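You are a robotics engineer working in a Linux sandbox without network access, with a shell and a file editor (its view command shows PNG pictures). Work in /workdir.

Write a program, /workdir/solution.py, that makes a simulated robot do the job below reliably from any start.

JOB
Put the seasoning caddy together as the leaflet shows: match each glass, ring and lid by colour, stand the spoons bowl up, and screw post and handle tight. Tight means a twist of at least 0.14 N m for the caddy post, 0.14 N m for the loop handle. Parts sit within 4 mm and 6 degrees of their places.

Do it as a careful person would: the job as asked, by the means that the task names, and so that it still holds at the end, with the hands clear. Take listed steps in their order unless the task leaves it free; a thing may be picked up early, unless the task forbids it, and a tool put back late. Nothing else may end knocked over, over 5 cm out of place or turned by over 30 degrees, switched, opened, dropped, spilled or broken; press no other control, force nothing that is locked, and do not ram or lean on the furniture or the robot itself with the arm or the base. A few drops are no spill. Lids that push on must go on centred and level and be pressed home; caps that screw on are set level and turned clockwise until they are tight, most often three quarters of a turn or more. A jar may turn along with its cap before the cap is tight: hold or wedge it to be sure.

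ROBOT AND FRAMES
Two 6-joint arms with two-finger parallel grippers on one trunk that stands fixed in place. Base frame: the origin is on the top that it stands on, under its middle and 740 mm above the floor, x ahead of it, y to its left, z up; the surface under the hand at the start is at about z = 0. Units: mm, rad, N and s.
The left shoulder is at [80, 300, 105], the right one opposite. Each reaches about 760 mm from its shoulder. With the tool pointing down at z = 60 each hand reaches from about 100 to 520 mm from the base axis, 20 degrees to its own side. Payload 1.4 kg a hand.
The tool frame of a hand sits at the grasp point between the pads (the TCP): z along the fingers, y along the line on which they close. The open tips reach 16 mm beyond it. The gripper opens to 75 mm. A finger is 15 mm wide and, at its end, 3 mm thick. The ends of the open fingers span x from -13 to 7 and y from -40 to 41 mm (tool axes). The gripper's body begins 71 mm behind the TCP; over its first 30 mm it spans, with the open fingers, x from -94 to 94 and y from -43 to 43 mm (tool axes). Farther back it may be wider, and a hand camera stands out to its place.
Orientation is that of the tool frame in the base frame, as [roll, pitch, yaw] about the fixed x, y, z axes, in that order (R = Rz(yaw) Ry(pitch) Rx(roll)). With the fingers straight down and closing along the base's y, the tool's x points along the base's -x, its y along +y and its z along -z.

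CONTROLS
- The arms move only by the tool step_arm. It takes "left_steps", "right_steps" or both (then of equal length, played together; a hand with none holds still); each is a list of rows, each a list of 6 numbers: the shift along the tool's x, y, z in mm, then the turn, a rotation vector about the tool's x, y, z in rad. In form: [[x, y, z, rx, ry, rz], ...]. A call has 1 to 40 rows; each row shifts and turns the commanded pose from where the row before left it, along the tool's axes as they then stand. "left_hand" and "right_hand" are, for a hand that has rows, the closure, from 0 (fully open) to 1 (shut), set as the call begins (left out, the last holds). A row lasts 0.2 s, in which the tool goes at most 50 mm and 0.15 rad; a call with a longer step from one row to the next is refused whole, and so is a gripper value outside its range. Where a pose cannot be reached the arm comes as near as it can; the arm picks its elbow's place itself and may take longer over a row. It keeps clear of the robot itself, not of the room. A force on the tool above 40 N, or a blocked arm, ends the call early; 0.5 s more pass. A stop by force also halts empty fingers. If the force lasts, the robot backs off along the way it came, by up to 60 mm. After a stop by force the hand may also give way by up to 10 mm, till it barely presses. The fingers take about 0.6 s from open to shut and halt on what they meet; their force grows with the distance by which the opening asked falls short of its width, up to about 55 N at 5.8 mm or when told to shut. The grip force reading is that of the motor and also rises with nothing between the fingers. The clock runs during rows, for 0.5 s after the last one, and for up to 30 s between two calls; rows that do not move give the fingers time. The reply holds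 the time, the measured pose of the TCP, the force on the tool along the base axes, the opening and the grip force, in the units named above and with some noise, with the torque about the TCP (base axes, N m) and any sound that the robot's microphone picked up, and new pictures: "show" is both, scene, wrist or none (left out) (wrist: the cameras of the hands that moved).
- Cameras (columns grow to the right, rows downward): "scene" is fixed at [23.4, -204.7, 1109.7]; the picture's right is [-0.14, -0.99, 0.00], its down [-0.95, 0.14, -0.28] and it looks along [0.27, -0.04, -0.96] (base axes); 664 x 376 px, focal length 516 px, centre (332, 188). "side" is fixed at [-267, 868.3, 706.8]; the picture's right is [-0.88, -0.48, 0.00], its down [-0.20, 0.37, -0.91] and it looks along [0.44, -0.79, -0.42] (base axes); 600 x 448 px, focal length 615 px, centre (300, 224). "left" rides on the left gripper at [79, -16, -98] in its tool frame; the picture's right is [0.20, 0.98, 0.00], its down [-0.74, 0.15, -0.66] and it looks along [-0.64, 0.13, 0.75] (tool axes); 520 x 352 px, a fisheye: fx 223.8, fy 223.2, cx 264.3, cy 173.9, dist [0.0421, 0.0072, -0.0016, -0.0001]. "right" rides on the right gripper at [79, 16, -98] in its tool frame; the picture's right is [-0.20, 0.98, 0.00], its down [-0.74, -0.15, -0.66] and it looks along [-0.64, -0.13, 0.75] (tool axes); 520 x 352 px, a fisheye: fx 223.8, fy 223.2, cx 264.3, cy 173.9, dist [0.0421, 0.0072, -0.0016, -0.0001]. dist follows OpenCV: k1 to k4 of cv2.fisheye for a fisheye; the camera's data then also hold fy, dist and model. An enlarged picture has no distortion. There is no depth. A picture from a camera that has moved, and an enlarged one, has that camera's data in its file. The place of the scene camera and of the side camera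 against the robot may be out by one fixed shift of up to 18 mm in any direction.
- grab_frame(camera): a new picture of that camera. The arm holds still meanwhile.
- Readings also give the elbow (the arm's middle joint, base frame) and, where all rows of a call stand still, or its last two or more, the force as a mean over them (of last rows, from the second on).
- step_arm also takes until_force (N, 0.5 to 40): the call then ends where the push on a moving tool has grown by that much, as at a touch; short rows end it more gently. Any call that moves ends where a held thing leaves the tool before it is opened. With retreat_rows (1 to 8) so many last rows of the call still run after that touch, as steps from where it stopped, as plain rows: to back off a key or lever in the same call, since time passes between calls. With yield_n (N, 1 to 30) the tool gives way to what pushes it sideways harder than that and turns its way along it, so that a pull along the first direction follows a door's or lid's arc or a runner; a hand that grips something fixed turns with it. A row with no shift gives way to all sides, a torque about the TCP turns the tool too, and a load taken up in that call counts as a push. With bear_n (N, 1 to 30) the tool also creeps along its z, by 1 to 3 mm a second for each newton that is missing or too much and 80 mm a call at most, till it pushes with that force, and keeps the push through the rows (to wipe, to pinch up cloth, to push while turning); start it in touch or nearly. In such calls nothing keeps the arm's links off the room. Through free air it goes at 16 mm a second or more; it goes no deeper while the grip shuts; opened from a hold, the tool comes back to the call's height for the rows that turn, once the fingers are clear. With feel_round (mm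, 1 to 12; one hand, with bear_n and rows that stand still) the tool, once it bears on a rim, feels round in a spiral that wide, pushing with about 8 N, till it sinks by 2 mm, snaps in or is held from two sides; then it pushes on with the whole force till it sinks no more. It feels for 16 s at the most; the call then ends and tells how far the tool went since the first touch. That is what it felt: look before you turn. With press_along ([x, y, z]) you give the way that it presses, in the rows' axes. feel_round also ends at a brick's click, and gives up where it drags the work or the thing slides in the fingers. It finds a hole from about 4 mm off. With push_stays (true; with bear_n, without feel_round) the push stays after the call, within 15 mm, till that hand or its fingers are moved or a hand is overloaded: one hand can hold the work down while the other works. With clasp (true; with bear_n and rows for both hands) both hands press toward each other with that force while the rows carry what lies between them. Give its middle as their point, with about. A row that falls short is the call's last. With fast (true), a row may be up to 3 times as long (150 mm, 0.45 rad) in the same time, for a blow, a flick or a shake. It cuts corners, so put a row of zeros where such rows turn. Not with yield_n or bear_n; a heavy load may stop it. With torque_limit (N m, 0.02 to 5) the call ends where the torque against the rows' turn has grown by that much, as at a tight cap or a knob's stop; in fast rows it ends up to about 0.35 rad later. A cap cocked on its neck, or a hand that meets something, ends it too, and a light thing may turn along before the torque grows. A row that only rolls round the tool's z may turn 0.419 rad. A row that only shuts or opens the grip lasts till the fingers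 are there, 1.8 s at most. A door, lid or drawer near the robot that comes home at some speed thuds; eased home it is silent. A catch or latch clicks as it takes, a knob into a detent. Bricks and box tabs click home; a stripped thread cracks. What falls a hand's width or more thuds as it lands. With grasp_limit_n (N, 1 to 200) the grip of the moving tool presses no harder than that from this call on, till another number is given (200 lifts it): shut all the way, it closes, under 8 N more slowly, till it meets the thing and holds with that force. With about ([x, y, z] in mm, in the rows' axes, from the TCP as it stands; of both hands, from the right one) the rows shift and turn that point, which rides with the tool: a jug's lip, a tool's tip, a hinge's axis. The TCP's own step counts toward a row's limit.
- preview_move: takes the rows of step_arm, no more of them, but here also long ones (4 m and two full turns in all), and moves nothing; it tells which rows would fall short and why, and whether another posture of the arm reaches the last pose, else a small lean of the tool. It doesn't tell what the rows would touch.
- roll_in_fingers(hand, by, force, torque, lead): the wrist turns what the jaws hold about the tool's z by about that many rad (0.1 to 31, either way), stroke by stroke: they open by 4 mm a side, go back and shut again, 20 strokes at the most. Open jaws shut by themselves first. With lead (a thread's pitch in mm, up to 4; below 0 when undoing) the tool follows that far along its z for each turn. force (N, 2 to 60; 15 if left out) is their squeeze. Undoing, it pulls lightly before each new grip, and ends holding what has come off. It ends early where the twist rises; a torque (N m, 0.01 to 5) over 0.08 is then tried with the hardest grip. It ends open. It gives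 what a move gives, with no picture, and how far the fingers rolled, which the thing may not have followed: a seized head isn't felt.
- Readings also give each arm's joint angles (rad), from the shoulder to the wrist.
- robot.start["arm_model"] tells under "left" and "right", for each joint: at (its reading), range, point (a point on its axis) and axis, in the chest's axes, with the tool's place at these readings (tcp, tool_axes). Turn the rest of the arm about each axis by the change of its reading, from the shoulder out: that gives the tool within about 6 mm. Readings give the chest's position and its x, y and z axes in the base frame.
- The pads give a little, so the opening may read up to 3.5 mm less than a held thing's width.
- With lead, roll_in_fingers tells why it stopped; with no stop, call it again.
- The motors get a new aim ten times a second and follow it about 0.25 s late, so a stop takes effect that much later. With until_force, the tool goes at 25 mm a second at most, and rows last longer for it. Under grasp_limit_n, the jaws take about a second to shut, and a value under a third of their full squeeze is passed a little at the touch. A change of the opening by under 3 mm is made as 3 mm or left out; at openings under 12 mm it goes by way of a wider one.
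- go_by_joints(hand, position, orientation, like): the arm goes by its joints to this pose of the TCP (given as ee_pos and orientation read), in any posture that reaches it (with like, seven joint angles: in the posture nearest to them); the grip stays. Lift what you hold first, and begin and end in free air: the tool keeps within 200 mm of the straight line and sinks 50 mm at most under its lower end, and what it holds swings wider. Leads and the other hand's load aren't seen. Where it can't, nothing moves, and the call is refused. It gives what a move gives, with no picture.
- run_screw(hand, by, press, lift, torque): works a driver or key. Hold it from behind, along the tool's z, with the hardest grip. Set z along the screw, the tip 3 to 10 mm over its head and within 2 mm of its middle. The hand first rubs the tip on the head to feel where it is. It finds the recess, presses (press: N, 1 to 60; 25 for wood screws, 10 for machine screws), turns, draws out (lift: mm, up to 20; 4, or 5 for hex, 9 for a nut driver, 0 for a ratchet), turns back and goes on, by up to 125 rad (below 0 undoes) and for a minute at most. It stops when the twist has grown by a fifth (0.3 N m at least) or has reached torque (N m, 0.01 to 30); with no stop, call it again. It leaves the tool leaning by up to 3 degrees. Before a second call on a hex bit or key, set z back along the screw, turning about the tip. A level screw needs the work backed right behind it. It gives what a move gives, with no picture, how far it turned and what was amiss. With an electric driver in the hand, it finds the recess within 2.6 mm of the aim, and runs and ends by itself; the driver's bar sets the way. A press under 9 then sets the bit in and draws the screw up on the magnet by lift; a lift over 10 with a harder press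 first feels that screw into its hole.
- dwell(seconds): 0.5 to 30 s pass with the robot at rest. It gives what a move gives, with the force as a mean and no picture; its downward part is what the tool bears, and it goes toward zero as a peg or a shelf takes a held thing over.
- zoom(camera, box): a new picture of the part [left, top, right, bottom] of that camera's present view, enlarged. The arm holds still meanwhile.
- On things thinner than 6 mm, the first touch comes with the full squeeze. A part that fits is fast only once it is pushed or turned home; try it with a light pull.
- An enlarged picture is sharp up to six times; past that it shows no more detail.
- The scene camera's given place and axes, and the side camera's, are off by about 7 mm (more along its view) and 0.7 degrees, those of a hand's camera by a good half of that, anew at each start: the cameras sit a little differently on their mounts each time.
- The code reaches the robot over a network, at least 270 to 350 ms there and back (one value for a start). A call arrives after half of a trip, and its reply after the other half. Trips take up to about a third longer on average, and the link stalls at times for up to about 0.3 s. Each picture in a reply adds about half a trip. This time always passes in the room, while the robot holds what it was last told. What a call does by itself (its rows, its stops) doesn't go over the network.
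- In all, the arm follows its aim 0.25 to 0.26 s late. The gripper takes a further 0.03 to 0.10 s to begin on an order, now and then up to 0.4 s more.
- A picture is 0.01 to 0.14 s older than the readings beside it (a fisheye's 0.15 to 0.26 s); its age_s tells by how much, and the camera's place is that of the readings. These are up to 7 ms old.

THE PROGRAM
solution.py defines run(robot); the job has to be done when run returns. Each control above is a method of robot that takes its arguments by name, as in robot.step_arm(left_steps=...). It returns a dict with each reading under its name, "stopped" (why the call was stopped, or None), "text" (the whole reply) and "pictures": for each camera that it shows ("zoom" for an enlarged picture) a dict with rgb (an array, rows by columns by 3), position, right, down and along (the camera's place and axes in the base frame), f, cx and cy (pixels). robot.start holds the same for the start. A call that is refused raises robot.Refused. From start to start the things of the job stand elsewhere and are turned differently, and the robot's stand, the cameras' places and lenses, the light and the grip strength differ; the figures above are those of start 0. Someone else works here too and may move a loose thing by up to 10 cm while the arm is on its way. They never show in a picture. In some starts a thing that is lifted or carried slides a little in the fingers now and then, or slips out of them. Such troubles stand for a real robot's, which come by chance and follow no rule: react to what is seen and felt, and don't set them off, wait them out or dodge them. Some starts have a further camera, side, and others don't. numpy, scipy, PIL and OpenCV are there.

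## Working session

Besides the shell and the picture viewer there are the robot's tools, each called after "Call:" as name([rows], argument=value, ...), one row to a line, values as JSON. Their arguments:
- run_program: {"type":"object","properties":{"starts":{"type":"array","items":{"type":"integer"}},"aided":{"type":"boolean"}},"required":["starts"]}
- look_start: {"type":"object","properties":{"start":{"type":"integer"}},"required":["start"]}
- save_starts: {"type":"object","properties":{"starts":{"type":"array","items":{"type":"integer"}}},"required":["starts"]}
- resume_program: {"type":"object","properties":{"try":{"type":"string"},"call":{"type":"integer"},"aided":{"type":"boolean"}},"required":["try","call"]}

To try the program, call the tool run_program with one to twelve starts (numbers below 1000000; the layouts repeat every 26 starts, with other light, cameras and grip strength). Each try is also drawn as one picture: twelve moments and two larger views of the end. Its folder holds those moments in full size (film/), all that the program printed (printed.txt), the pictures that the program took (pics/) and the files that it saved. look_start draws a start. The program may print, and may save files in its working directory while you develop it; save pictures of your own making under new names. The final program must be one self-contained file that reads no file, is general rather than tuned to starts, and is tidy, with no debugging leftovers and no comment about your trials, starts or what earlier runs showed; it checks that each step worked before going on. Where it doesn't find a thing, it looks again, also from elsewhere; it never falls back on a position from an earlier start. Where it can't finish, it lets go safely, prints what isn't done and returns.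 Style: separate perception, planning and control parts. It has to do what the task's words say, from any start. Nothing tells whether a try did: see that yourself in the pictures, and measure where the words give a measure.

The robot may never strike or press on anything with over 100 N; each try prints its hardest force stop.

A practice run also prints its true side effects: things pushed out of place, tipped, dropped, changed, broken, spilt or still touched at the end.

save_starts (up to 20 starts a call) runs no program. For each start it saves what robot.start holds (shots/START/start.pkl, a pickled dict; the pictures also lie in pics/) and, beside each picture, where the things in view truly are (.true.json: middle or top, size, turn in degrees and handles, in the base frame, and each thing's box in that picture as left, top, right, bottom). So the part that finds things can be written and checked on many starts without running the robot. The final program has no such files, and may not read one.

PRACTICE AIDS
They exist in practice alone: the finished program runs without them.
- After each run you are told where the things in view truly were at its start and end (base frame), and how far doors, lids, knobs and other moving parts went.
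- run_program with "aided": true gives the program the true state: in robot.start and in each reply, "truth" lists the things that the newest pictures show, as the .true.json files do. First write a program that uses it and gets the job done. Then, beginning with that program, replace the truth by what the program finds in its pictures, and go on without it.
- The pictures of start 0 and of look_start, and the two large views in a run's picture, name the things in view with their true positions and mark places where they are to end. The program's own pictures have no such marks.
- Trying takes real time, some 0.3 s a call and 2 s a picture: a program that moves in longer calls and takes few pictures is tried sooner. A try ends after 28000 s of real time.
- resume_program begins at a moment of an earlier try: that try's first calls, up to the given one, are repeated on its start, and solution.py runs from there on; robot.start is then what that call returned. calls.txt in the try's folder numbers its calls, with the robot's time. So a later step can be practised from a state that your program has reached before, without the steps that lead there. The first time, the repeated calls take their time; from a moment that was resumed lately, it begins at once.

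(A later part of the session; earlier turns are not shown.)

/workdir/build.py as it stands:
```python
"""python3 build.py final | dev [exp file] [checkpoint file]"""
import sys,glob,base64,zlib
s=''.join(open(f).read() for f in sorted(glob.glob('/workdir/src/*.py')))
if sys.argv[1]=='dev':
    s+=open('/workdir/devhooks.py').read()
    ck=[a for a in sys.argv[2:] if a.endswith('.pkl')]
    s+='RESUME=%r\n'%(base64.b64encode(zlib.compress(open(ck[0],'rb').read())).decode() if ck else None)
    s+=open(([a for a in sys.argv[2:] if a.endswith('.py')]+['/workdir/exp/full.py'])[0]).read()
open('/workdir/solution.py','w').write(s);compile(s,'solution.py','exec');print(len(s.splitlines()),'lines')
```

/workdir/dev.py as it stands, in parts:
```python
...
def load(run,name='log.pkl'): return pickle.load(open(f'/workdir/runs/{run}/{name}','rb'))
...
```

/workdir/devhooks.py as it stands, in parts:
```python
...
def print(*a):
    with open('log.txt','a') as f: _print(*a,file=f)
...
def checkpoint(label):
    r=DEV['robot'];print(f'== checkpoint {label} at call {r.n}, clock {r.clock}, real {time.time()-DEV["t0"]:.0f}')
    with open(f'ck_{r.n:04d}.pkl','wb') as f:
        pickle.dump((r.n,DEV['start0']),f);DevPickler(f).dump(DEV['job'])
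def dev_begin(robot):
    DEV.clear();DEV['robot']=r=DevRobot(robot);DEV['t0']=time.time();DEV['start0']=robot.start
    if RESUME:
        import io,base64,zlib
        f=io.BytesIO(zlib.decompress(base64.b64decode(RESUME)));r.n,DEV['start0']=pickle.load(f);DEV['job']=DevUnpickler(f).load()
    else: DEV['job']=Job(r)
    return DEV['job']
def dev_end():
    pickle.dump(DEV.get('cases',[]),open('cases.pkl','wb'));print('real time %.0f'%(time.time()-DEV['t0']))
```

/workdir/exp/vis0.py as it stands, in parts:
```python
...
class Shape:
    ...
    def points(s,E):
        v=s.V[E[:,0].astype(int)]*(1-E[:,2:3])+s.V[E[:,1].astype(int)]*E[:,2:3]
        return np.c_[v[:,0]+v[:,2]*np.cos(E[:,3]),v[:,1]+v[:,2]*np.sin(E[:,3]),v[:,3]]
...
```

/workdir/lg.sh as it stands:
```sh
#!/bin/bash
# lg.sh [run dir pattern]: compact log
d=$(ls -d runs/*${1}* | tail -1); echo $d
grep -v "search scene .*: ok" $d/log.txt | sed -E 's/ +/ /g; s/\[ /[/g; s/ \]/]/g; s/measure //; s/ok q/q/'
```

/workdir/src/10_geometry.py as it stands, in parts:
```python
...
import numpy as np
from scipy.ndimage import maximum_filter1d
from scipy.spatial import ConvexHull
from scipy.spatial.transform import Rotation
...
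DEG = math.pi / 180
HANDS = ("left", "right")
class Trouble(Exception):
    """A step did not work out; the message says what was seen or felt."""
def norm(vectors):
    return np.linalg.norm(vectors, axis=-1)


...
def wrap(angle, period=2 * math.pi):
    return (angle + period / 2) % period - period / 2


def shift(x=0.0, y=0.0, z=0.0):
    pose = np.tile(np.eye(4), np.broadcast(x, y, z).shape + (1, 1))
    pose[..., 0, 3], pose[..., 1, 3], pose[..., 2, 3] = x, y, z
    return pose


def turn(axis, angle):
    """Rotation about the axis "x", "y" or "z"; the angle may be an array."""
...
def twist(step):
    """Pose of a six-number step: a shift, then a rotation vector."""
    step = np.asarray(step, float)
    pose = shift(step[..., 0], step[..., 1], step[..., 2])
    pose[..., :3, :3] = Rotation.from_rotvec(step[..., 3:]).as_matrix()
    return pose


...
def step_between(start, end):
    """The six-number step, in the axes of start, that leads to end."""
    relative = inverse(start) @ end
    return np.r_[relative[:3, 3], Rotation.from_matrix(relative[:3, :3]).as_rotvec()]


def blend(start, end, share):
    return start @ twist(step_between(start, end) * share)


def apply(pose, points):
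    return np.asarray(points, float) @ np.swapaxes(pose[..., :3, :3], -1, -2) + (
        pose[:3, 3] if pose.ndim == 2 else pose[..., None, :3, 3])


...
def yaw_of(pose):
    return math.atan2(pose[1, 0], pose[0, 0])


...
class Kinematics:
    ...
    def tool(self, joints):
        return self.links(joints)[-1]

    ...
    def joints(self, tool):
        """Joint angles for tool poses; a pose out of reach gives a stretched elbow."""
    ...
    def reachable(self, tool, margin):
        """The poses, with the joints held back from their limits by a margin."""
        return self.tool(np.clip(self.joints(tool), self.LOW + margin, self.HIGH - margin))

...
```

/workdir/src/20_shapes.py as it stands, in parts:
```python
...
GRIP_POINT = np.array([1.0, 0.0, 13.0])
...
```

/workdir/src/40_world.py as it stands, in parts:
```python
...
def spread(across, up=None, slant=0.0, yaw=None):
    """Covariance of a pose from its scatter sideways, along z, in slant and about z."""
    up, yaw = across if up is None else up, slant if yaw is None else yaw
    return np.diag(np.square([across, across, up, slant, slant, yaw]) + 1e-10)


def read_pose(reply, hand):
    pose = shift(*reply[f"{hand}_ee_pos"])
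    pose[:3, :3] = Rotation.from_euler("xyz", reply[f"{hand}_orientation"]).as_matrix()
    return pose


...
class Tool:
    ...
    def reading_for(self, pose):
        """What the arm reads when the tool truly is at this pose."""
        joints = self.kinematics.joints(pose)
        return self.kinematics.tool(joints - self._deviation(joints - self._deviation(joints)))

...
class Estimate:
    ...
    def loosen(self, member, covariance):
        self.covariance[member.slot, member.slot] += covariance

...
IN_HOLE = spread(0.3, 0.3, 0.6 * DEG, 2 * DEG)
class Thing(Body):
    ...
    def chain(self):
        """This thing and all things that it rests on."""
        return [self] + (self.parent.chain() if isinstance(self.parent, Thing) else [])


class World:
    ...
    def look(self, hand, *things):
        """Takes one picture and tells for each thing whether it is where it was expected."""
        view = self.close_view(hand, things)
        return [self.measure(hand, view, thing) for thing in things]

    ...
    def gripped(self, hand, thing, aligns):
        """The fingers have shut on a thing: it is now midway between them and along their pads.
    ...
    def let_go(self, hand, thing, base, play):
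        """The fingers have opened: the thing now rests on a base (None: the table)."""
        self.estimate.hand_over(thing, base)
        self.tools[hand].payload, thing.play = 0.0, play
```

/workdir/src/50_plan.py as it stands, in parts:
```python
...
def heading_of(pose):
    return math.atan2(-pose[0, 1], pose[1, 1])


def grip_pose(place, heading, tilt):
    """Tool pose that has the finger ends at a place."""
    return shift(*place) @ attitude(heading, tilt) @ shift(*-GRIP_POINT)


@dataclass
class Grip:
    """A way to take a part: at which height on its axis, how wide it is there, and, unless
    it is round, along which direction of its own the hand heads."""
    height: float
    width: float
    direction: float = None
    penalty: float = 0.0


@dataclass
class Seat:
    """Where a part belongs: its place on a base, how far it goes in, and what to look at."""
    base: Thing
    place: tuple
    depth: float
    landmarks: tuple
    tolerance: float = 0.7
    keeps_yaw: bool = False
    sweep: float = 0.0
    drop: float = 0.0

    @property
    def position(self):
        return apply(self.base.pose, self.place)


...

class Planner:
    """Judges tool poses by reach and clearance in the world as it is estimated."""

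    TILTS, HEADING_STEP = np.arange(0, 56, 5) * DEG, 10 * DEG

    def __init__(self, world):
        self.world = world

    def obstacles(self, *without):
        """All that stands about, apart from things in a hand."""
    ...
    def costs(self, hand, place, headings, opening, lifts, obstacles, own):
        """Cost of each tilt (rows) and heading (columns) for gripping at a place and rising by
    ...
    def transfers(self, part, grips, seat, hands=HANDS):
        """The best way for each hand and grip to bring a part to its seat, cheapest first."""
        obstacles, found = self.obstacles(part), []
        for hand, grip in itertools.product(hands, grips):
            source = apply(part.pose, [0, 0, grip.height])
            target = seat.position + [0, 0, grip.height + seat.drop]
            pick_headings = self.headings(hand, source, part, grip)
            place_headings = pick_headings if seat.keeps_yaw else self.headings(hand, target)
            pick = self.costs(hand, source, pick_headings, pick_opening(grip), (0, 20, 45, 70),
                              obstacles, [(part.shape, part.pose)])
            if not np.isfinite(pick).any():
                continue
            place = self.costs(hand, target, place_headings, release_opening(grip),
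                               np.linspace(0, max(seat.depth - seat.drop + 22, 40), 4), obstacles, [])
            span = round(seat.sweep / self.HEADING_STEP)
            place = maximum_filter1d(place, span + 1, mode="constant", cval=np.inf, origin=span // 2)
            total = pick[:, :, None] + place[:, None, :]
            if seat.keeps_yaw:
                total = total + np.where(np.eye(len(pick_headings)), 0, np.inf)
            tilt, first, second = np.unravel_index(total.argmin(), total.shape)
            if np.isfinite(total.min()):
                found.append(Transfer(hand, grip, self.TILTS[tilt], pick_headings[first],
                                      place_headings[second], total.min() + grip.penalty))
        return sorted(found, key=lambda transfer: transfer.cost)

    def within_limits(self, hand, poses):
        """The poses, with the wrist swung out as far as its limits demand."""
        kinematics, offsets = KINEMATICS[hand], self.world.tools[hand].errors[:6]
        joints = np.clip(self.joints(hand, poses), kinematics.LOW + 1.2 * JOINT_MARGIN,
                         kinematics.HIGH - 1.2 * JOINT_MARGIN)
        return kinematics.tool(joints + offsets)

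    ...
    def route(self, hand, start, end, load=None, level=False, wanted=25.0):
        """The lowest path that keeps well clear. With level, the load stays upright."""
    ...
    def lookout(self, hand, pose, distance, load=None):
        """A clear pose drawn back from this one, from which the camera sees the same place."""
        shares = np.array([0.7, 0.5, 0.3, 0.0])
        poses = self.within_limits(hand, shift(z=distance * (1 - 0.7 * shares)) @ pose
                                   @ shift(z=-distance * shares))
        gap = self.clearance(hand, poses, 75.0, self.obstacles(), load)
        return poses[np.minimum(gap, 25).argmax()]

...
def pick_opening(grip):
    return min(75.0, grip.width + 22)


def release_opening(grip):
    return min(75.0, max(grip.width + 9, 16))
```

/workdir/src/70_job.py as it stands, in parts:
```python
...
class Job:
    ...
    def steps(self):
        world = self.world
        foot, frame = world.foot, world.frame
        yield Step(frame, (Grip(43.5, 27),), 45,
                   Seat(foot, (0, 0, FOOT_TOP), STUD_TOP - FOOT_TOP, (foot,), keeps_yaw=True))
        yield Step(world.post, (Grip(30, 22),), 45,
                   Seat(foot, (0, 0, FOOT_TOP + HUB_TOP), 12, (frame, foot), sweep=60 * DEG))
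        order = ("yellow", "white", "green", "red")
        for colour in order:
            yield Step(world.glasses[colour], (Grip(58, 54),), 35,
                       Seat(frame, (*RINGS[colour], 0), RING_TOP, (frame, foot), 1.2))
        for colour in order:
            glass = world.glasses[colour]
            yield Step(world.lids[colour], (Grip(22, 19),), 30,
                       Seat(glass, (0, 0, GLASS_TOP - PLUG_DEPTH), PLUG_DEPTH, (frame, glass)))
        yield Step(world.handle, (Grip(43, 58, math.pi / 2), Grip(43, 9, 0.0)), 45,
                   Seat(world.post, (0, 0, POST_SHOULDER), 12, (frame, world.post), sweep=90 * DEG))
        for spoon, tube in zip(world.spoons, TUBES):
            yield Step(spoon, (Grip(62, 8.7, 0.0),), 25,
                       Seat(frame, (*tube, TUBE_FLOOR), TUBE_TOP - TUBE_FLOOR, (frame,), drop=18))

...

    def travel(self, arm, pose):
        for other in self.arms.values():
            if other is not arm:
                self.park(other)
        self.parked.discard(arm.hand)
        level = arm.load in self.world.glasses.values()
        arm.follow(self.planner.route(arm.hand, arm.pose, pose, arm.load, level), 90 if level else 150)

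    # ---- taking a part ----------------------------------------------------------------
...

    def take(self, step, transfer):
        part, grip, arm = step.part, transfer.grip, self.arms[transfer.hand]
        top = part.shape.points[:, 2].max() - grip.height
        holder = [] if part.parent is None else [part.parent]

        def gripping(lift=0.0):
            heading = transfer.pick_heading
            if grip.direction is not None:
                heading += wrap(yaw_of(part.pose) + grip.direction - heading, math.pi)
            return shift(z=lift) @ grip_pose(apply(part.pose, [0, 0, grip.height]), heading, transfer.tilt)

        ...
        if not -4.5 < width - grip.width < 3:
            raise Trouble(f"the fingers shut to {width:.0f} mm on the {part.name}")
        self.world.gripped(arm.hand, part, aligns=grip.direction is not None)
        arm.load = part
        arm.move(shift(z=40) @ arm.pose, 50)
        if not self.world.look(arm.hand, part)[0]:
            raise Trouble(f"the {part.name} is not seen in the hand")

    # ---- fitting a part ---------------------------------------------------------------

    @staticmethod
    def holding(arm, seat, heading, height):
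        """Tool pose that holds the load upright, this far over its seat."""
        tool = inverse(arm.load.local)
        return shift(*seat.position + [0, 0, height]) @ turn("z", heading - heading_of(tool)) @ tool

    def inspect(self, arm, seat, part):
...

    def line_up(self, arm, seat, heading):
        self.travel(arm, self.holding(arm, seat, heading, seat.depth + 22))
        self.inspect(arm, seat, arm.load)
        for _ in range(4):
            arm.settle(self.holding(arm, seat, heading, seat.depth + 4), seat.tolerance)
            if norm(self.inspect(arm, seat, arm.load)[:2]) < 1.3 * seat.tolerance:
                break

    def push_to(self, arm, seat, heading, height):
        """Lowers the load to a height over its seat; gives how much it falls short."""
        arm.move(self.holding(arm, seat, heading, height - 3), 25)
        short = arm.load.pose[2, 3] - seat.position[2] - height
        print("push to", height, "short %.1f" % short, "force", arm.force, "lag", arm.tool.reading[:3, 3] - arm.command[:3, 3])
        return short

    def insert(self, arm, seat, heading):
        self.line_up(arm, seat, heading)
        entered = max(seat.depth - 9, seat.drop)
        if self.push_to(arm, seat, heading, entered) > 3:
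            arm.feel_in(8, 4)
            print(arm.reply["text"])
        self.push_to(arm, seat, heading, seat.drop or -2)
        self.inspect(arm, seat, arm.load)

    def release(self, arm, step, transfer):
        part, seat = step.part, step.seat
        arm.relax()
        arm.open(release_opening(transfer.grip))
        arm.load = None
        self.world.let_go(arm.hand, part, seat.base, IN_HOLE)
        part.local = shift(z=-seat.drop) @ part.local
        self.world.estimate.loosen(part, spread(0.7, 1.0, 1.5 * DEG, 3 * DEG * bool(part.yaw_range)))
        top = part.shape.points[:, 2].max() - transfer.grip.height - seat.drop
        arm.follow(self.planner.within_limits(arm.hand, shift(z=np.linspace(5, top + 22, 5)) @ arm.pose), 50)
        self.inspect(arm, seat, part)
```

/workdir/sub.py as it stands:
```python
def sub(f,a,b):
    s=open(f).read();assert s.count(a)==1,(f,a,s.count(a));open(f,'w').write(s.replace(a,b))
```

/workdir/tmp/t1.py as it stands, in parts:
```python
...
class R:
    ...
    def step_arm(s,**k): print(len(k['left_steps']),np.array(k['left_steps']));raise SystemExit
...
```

View /workdir/tmp/a.png

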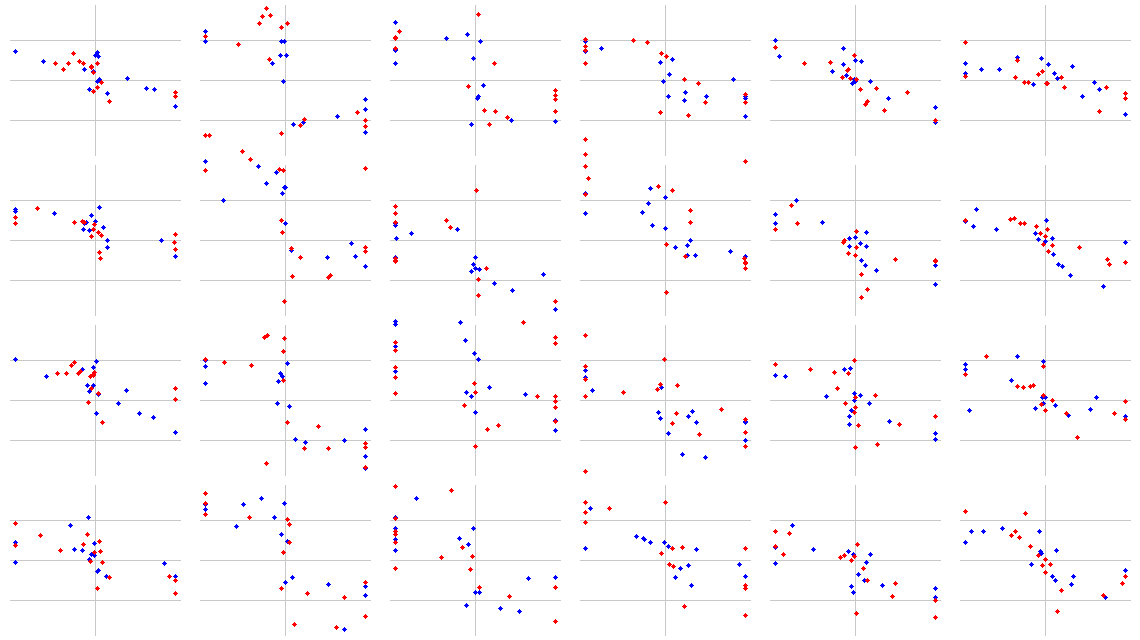

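```bash
cd /workdir && cat > src/60_control.py <<'E'


# ======================================================================================
# Control
# ======================================================================================

def pose_distance(first, second):
    """Distance between poses in mm, with a turn counted by its arc at the arm's length."""
    step = step_between(first, second)
    return math.hypot(norm(step[:3]), 300 * norm(step[3:]))


class Arm:
    """Drives one arm. Poses given to it are true ones; command is the pose, as read, at which
    the arm would come to rest if friction and contact let it."""

    FRICTION_BAND = np.array([0.22, 0.55, 0.5, 0.35, 0.3, 0.3]) * DEG
    STILL = [0.0] * 6

    def __init__(self, robot, world, hand):
        self.robot, self.world, self.hand = robot, world, hand
        self.tool, self.reply = world.tools[hand], robot.start
        self.command, self.load = self.tool.reading, None

    @property
    def pose(self):
        return self.tool.pose

    @property
    def opening(self):
        return self.reply[f"{self.hand}_opening"]

    @property
    def force(self):
        return np.array(self.reply[f"{self.hand}_contact_force"])

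    @property
    def twist_torque(self):
        """Torque against a clockwise turn about the vertical."""
        return self.reply[f"{self.hand}_wrist_torque"][2]

    def _step(self, rows, **options):
        self.reply = self.robot.step_arm(**{f"{self.hand}_steps": rows}, **options)
        self.tool.reading = read_pose(self.reply, self.hand)
        self.world.openings[self.hand] = self.opening
        return self.reply["stopped"] or ("out of reach" in self.reply["text"] and "out of reach")

    def _drive(self, readings, may_stop=False, **options):
        """Sends the rows that lead through these poses as read; tells whether it was stopped."""
        longest = np.array([48.0, 0.145]) * (3 if options.get("fast") else 1)
        path = [self.command]
        for reading in readings:
            start = path[-1]
            step = step_between(start, self.tool.kinematics.reachable(reading, 0.5 * DEG))
            count = max(1, math.ceil((norm(step.reshape(2, 3)) / longest).max()))
            path += [start @ twist(step * (k + 1) / count) for k in range(count)]
        for first in range(0, len(path) - 1, 40):
            pairs = list(zip(path[first:first + 40], path[first + 1:]))
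            self.command = pairs[-1][1]
            stopped = self._step([step_between(*pair).round(5).tolist() for pair in pairs], **options)
            if stopped:
                passed = [blend(*pair, share) for pair in pairs for share in np.linspace(0, 1, 6)]
                self.command = min(passed, key=lambda pose: pose_distance(pose, self.tool.reading))
                if not may_stop:
                    raise Trouble(f"the {self.hand} arm was stopped: {stopped}")
                return True
        return False

    def _closure(self, opening):
        return {} if opening is None else {f"{self.hand}_hand": float(np.clip(1 - opening / 75, 0, 1))}

    def _timed(self, poses, speed):
        """Readings, one for each row, along a path that starts and ends gently."""
        path = [self.command] + [self.tool.reading_for(pose) for pose in poses]
        lengths = [pose_distance(*pair) + 1e-6 for pair in zip(path, path[1:])]
        along = np.r_[0, np.cumsum(lengths)]
        count = math.ceil(along[-1] / (0.2 * speed) + 0.5)
        clock = np.arange(1, count + 1) / count
        progress = clock - 0.5 * np.sin(2 * math.pi * clock) / (2 * math.pi)
        places = np.interp(progress * along[-1], along, np.arange(len(path)))
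        index = np.minimum(places.astype(int), len(lengths) - 1)
        return [blend(path[k], path[k + 1], place - k) for k, place in zip(index, places)]

    def _tremor(self, reading, rows=8):
        """Readings that shake the joints less and less, which takes out their friction."""
        kinematics = self.tool.kinematics
        swings = 2.4 * (1 - np.arange(rows + 1) / rows) * (-1)**np.arange(rows + 1)
        return list(kinematics.tool(kinematics.joints(reading) + np.outer(swings, self.FRICTION_BAND)))

    def follow(self, poses, speed=150.0, opening=None, **options):
        """Moves along true poses at about this speed (mm/s)."""
        return self._drive(self._timed(poses, speed), **self._closure(opening), **options)

    def settle(self, poses, tolerance, speed=60.0, tries=3, **options):
        """Moves along the poses and comes to rest exactly at the last one."""
        aim = self.tool.reading_for(poses[-1])
        for attempt in range(tries):
            approach = [] if attempt else self._timed(poses, speed)
            self._drive(approach + self._tremor(aim), **options)
            error = self.tool.reading[:3, 3] - aim[:3, 3]
            self.command = blend(self.command, self.tool.reading, 0.9 if norm(error) > 2 else 0.6)
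            if norm(error[:2]) < tolerance and abs(error[2]) < 2.5:
                break

    def lower(self, pose):
        """Goes down to a pose, ready to stop at a touch, and makes up for the arm's trailing."""
        self.follow([shift(z=-1.5) @ pose], 25.0, until_force=14)
        trailing = self.pose[2, 3] - pose[2, 3]
        if trailing > 1.5:
            self._drive([shift(z=-min(trailing, 6)) @ self.command])

    def press(self, pose, force):
        """Goes down toward a pose and beyond it until it meets this force."""
        return self.follow([pose, shift(z=-8 - 2 * force) @ pose], 25.0, until_force=force, may_stop=True)

    def wiggle(self, pose, radius):
        """Pushes toward a pose while circling round it, to find a hole or to free a jam."""
        share = np.linspace(0, 1, 19)
        angle, out = 6 * math.pi * share, radius * np.minimum(1, 2.5 * np.minimum(share + 0.1, 1 - share))
        self._drive([self.tool.reading_for(place @ pose)
                     for place in shift(out * np.cos(angle), out * np.sin(angle))])

    def relax(self):
        """Stops pushing on whatever the tool is touching."""
        if pose_distance(self.command, self.tool.reading) > 4:
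            self._drive([blend(self.command, self.tool.reading, 0.8)])

    def open(self, opening):
        self._step([self.STILL], **self._closure(opening))

    def close(self, force):
        """Shuts the fingers with this force and gives the width between them."""
        self._step([self.STILL], grasp_limit_n=force, **self._closure(0))
        return self.opening

    def feel_in(self, force, width):
        """Presses straight down and feels round for the hole."""
        down = [float(value) for value in -self.command[2, :3]]
        self._step([self.STILL] * 5, bear_n=force, feel_round=width, press_along=down)
        self.command = shift(z=-max(self.force[2], 0)) @ self.tool.reading
E
python3 - <<'E'
from sub import sub
sub('src/50_plan.py','''            span = round(seat.sweep / self.HEADING_STEP)
            place = maximum_filter1d(place, span + 1, mode="constant", cval=np.inf, origin=span // 2)
''','')
sub('src/10_geometry.py','from scipy.ndimage import maximum_filter1d\n','')
sub('src/50_plan.py','''    sweep: float = 0.0
''','''    threaded: bool = False
''')
sub('src/50_plan.py','''class Planner:
''','''@dataclass
class Swing:
    """The range of headings through which a hand can turn a part, clockwise from first to last."""
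    hand: str
    tilt: float
    first: float
    last: float


class Planner:
''')
sub('src/50_plan.py','''    def within_limits(''','''    def swing(self, part, grips, nearby):
        """The best way to turn a seated part; the hand that is nearby is preferred."""
        obstacles, best, best_worth = self.obstacles(part), None, -np.inf
        least = 40 * DEG if grips[0].direction is None else 90 * DEG
        place = apply(part.pose, [0, 0, grips[0].height])
        opening = max(pick_opening(grip) for grip in grips)
        for hand in HANDS:
            headings = self.headings(hand, place)
            usable = np.isfinite(self.costs(hand, place, headings, opening, (-8, 10), obstacles, []))
            for tilt, row in zip(self.TILTS, usable):
                for works, run in itertools.groupby(zip(row, headings), key=lambda pair: pair[0]):
                    run = [heading for _, heading in run]
                    sweep = run[-1] - run[0] + 1e-6
                    gain = min(sweep, math.pi) if grips[0].direction is None else (
                        min(sweep // least * least + 0.3 * (sweep % least), math.pi))
                    worth = gain - 1.5 * tilt - 1.5 * tilt**2 + 0.25 * (hand == nearby)
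                    if works and sweep > least and worth > best_worth:
                        spare = (sweep - (min(sweep, math.pi) if grips[0].direction is None
                                          else sweep // least * least)) / 2
                        best, best_worth = Swing(hand, tilt, run[-1] - spare + 1e-3, run[0] + spare), worth
        if best is None:
            raise Trouble(f"no hand can turn the {part.name}")
        return best

    def within_limits(''')
s=open('src/70_job.py').read()
s=s.replace('sweep=60 * DEG','threaded=True').replace('sweep=90 * DEG','threaded=True')
s=s[:s.index('    def take(self')]+'''    def gripping(self, part, grip, heading, tilt):
        """Tool pose for gripping a part, at the heading nearest to this one that suits it."""
        if grip.direction is not None:
            heading += wrap(yaw_of(part.pose) + grip.direction - heading, math.pi)
        return grip_pose(apply(part.pose, [0, 0, grip.height]), heading, tilt)

    def sight(self, arm, part):
        """Looks at a part and at what it stands on."""
        if not self.world.look(arm.hand, *part.chain()[1:2], part)[-1]:
            raise Trouble(f"the {part.name} is not where it was")

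    def approach(self, arm, part, grip, heading, tilt):
        """Brings the open fingers down round a part, looking twice on the way."""
        def above(lift):
            pose = shift(z=lift) @ self.gripping(part, grip, heading, tilt)
            return self.planner.within_limits(arm.hand, pose)

        top = part.shape.points[:, 2].max() - grip.height
        self.travel(arm, self.planner.lookout(arm.hand, above(top), 80), pick_opening(grip))
        self.sight(arm, part)
        arm.settle(self.planner.route(arm.hand, arm.pose, above(top + 12)), 2.0, 100, tries=2)
        self.sight(arm, part)
        arm.follow([above(top + 8)], 40, until_force=14) if norm(arm.pose[:2, 3] - above(0)[:2, 3]) > 4 else None
        arm.lower(above(0))
        print("grip error", step_between(above(0), arm.pose))

    def shut(self, arm, part, grip, squeeze):
        width = arm.close(squeeze)
        print("width", width, arm.reply[f"{arm.hand}_finger_force"])
        if not -4.5 < width - grip.width < 3:
            raise Trouble(f"the fingers shut to {width:.0f} mm on the {part.name}")

    def take(self, step, transfer):
        part, grip, arm = step.part, transfer.grip, self.arms[transfer.hand]
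        self.approach(arm, part, grip, transfer.pick_heading, transfer.tilt)
        self.shut(arm, part, grip, step.squeeze)
        self.world.gripped(arm.hand, part, aligns=grip.direction is not None)
        arm.load = part
        arm.follow([shift(z=45) @ arm.pose], 50)
        if not self.world.look(arm.hand, part)[0]:
            raise Trouble(f"the {part.name} is not seen in the hand")

'''+s[s.index('    # ---- fitting a part'):s.index('    def line_up')]+'''    def line_up(self, arm, seat, heading):
        self.travel(arm, self.holding(arm, seat, heading, seat.depth + 24))
        self.inspect(arm, seat, arm.load)
        for _ in range(3):
            arm.settle([self.holding(arm, seat, heading, seat.depth + 5)], seat.tolerance, tries=2)
            if norm(self.inspect(arm, seat, arm.load)[:2]) < 1.3 * seat.tolerance:
                break

    def insert(self, arm, seat, heading):
        self.line_up(arm, seat, heading)
        home = seat.drop + (5.0 if seat.threaded else 0.0)
        for force, radius in ((5, 2.0), (7, 4.0), (10, None)):
            if seat.drop:
                arm.follow([self.holding(arm, seat, heading, home - 3)], 25, until_force=force, may_stop=True)
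            else:
                arm.press(self.holding(arm, seat, heading, home), force)
            height = arm.load.pose[2, 3] - seat.position[2]
            print("pressed to %.1f" % height, "force", arm.force)
            if height < home + (5 if seat.drop else 2.5):
                break
            if radius:
                arm.wiggle(self.holding(arm, seat, heading, height - 9), radius)
        self.inspect(arm, seat, arm.load)

    def withdraw(self, arm, part):
        """Lifts the open fingers clear of a part."""
        top = apply(part.pose, part.shape.points)[:, 2].max() - apply(arm.pose, GRIP_POINT)[2]
        lifts = shift(z=np.linspace(5, top + 25, 5))
        arm.follow(self.planner.within_limits(arm.hand, lifts @ arm.pose), 60)

    def release(self, arm, step, transfer):
        part, seat = step.part, step.seat
        arm.relax()
        arm.open(release_opening(transfer.grip))
        arm.load = None
        self.world.let_go(arm.hand, part, seat.base, IN_HOLE)
        if seat.drop:
            part.local[2, 3] = seat.place[2]
        self.world.estimate.loosen(part, spread(0.7, 1.0, 1.5 * DEG, 3 * DEG * bool(part.yaw_range)))
        self.withdraw(arm, part)
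        self.inspect(arm, seat, part)

    # ---- screwing ---------------------------------------------------------------------

    def regrip(self, step, swing):
        """The grip and heading that leave the most room for turning."""
        options = [(swing.first if grip.direction is None else
                    swing.first + 0.1 - (swing.first + 0.1 - yaw_of(step.part.pose) - grip.direction) % math.pi, k)
                   for k, grip in enumerate(step.grips)]
        heading, best = max(options)
        return step.grips[best], heading

    def screw(self, step, nearby):
        part, seat = step.part, step.seat
        swing = self.planner.swing(part, step.grips, nearby)
        print("swing", swing.hand, np.array([swing.tilt, swing.first, swing.last]) / DEG)
        arm, opening = self.arms[swing.hand], max(pick_opening(grip) for grip in step.grips)

        def arc(grip, start, end, depth=0.0):
            headings = np.linspace(start, end, 2 + int(abs(end - start) / (5 * DEG)))
            return grip_pose(apply(part.pose, [0, 0, grip.height]) - [0, 0, depth], headings, swing.tilt)

        grip, heading = self.regrip(step, swing)
        self.approach(arm, part, grip, heading, swing.tilt)
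        for stroke in range(30):
            self.shut(arm, part, grip, step.squeeze)
            before = heading_of(arm.pose)
            stopped = arm.follow(arc(grip, heading, swing.last, 5), 180, torque_limit=0.2, may_stop=True)
            turned = wrap(heading_of(arm.pose) - before + 1) - 1
            part.local = part.local @ turn("z", turned)
            print("stroke", stroke, "turned %.0f" % (turned / DEG), stopped, "torque", arm.twist_torque, "force", arm.force)
            self.inspect(arm, seat, part)
            if stopped:
                checkpoint("stopped")
                self.dev = (arm, grip, swing)
                return
            arm.relax()
            arm.open(opening)
            grip, heading = self.regrip(step, swing)
            arm.settle(arc(grip, swing.last, heading), 3.0, 300, tries=1, fast=True)
            print("regrip error", step_between(arc(grip, heading, heading)[0], arm.pose))
'''
s=s.replace('''    def travel(self, arm, pose):''','''    def travel(self, arm, pose, opening=None):''').replace("arm.load, level), 90 if level else 150)","arm.load, level),\n                   100 if level else 180, opening)")
s=s.replace('Grip(30, 22)','Grip(32, 22)')
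open('src/70_job.py','w').write(s)
sub('src/50_plan.py','tolerance: float = 0.7','tolerance: float = 0.9')
E
cat > exp/e2.py <<'E'
def run(robot):
    job=dev_begin(robot)
    try:
        step=list(job.steps())[1];t=job.dev;arm=job.arms[t.hand];seat=step.seat;part=step.part;h=t.place_heading
        job.insert(arm,seat,h);job.release(arm,step,t);checkpoint('post on');job.screw(step,t.hand)
        arm,grip,swing=job.dev
        p=seat.position
        for k in range(8):
            c=shift(z=-15 if k==0 else 0)@arm.command;arm._drive([shift(*p)@turn('z',-b*DEG)@shift(*-p)@c for b in (1.5,3)])
            print('torque',arm.twist_torque,arm.force,'heading %.1f %.1f'%(heading_of(arm.pose)/DEG,heading_of(arm.command)/DEG))
            if k%2: job.inspect(arm,seat,part)
            if arm.twist_torque>.5: break
    except Exception: print(traceback.format_exc())
    finally: dev_end()
E
sed -i 's/^        self.dev = (arm, grip, swing)/XX/' src/70_job.py; python3 build.py dev exp/e2.py runs/011_start3/ck_0059.pkl
```

```text
1892 lines
```

Call:
resume_program(try="011_start3", call=59, aided=true)

```text
start 3: the program ran to its end; ended at 187 s after 18 calls; force stops 0; side effects: caddy post is still touched; picture: runs/015_start3/film.png
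truly, at the start (base frame, mm): caddy foot middle [385.0, 2.0, 40.0], turned -104.0 degrees; chilli flakes glass middle [439.0, -155.0, 38.0], turned -110.0 degrees; red lid middle [454.0, -249.0, 15.0], turned -111.0 degrees; seasoning spoon middle [308.0, -436.0, 63.0], turned -76.0 degrees; sugar glass middle [345.0, -175.0, 38.0], turned -104.0 degrees; white lid middle [353.0, -262.0, 15.0], turned -71.0 degrees; seasoning spoon middle [367.0, -421.0, 63.0], turned -76.0 degrees; fish sauce glass middle [134.0, 101.0, 38.0], turned -73.0 degrees; yellow lid middle [214.0, 248.0, 15.0], turned -82.0 degrees; seasoning spoon middle [425.0, -407.0, 63.0], turned -76.0 degrees; vinegar glass middle [247.0, -156.0, 38.0], turned -106.0 degrees; green lid middle [183.0, -258.0, 15.0], turned -92.0 degrees; seasoning spoon middle [483.0, -392.0, 63.0], turned -76.0 degrees; ring frame middle [400.0, 219.0, 26.0], turned -84.0 degrees; caddy post middle [375.0, 396.0, 44.0], turned -63.0 degrees; loop handle middle [459.0, 439.0, 51.0], turned -63.0 degrees
truly, at the end (base frame, mm): caddy foot middle [385.0, 2.0, 40.0], turned -104.0 degrees; chilli flakes glass middle [439.0, -155.0, 38.0], turned -110.0 degrees; red lid middle [454.0, -249.0, 15.0], turned -111.0 degrees; seasoning spoon middle [308.0, -436.0, 63.0], turned -76.0 degrees; sugar glass middle [345.0, -175.0, 38.0], turned -104.0 degrees; white lid middle [353.0, -262.0, 15.0], turned -71.0 degrees; seasoning spoon middle [367.0, -421.0, 63.0], turned -76.0 degrees; fish sauce glass middle [134.0, 101.0, 38.0], turned -73.0 degrees; yellow lid middle [214.0, 248.0, 15.0], turned -82.0 degrees; seasoning spoon middle [425.0, -407.0, 63.0], turned -76.0 degrees; vinegar glass middle [247.0, -156.0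, 38.0], turned -106.0 degrees; green lid middle [183.0, -258.0, 15.0], turned -92.0 degrees; seasoning spoon middle [483.0, -392.0, 63.0], turned -76.0 degrees; ring frame middle [385.0, 2.0, 42.0], turned -79.0 degrees; caddy post middle [385.0, 2.0, 105.0], turned -92.0 degrees; loop handle middle [458.0, 439.0, 51.0], turned -63.0 degrees
```

```bash
cd /workdir && ./lg.sh | sed -E 's/ d \[.*\] m[0-9]+//' | grep -v "foot: q\|^offset\|^width" | cut -c1-220
```

```text
runs/015_start3
 [61] left ring frame: q 0.89 slant 0.3 T[385 2 42] y-79 t0 err[-3.5 -3. -0.5]
 [61] left post: q 0.90 slant 0.2 T[383 2 136] y-92 t1 err[-2.9 -2.5 -0.2]
 [63] left ring frame: q 0.87 slant 0.3 T[385 2 42] y-79 t0 err[-3.6 -3.2 -0.5]
 [63] left post: q 0.81 slant 0.2 T[384 2 118] y-91 t1 err[-3.1 -3. -0.9]
 [64] TEXT stopped in row 6 (left hand): the force on the tool changed by as much as was asked; the commanded pose now lies on the row's line, as far along as the tool got
pressed to 4.2 force [-1.5 0.7 -0.6]
 [65] left ring frame: q 0.87 slant 0.3 T[385 2 42] y-79 t0 err[-3.7 -3.3 -0.5]
 [65] left post: q 0.84 slant 0.2 T[385 2 105] y-91 t0 err[-3.7 -3. -0.5]
 [68] left ring frame: q 0.86 slant 0.3 T[385 2 42] y-79 t0 err[-3.4 -3.2 -0.5]
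 [68] left post: q 0.83 slant 0.4 T[385 2 105] y-91 t0 err[-2.8 -3.3 -1.5]
== checkpoint post on at call 68, clock 165.1, real 33
swing left [15. 26.98 -113.08]
 [70] left post: q 0.76 slant 0.1 T[385 2 105] y-91 t0 err[-3.4 -3.4 -0.9]
 [73] left post: q 0.78 slant 0.1 T[385 2 105] y-91 t0 err[-4. -3.3 -0.7]
grip error [-15.56 -28.15 -16.62 0.15 -0.06 -0.05]
Traceback (most recent call last):
 File "solution.py", line 1883, in run
 job.insert(arm,seat,h);job.release(arm,step,t);checkpoint('post on');job.screw(step,t.hand)
 ~~~~~~~~~^^^^^^^^^^^^^
 File "solution.py", line 1768, in screw
 self.shut(arm, part, grip, step.squeeze)
 ~~~~~~~~~^^^^^^^^^^^^^^^^^^^^^^^^^^^^^^^
 File "solution.py", line 1673, in shut
 raise Trouble(f"the fingers shut to {width:.0f} mm on the {part.name}")
<run_path>.Trouble: the fingers shut to 0 mm on the post

real time 67
```

```bash
cd /workdir && ls && wc -l src/*
```

```text
build.py
dev.py
devhooks.py
exp
lg.py
lg.sh
mont.py
pics
runs
shots
solution.py
src
start0
sub.py
tmp
  195 src/10_geometry.py
  243 src/20_shapes.py
  315 src/30_vision.py
  394 src/40_world.py
  276 src/50_plan.py
  140 src/60_control.py
  220 src/70_job.py
 1783 total
```

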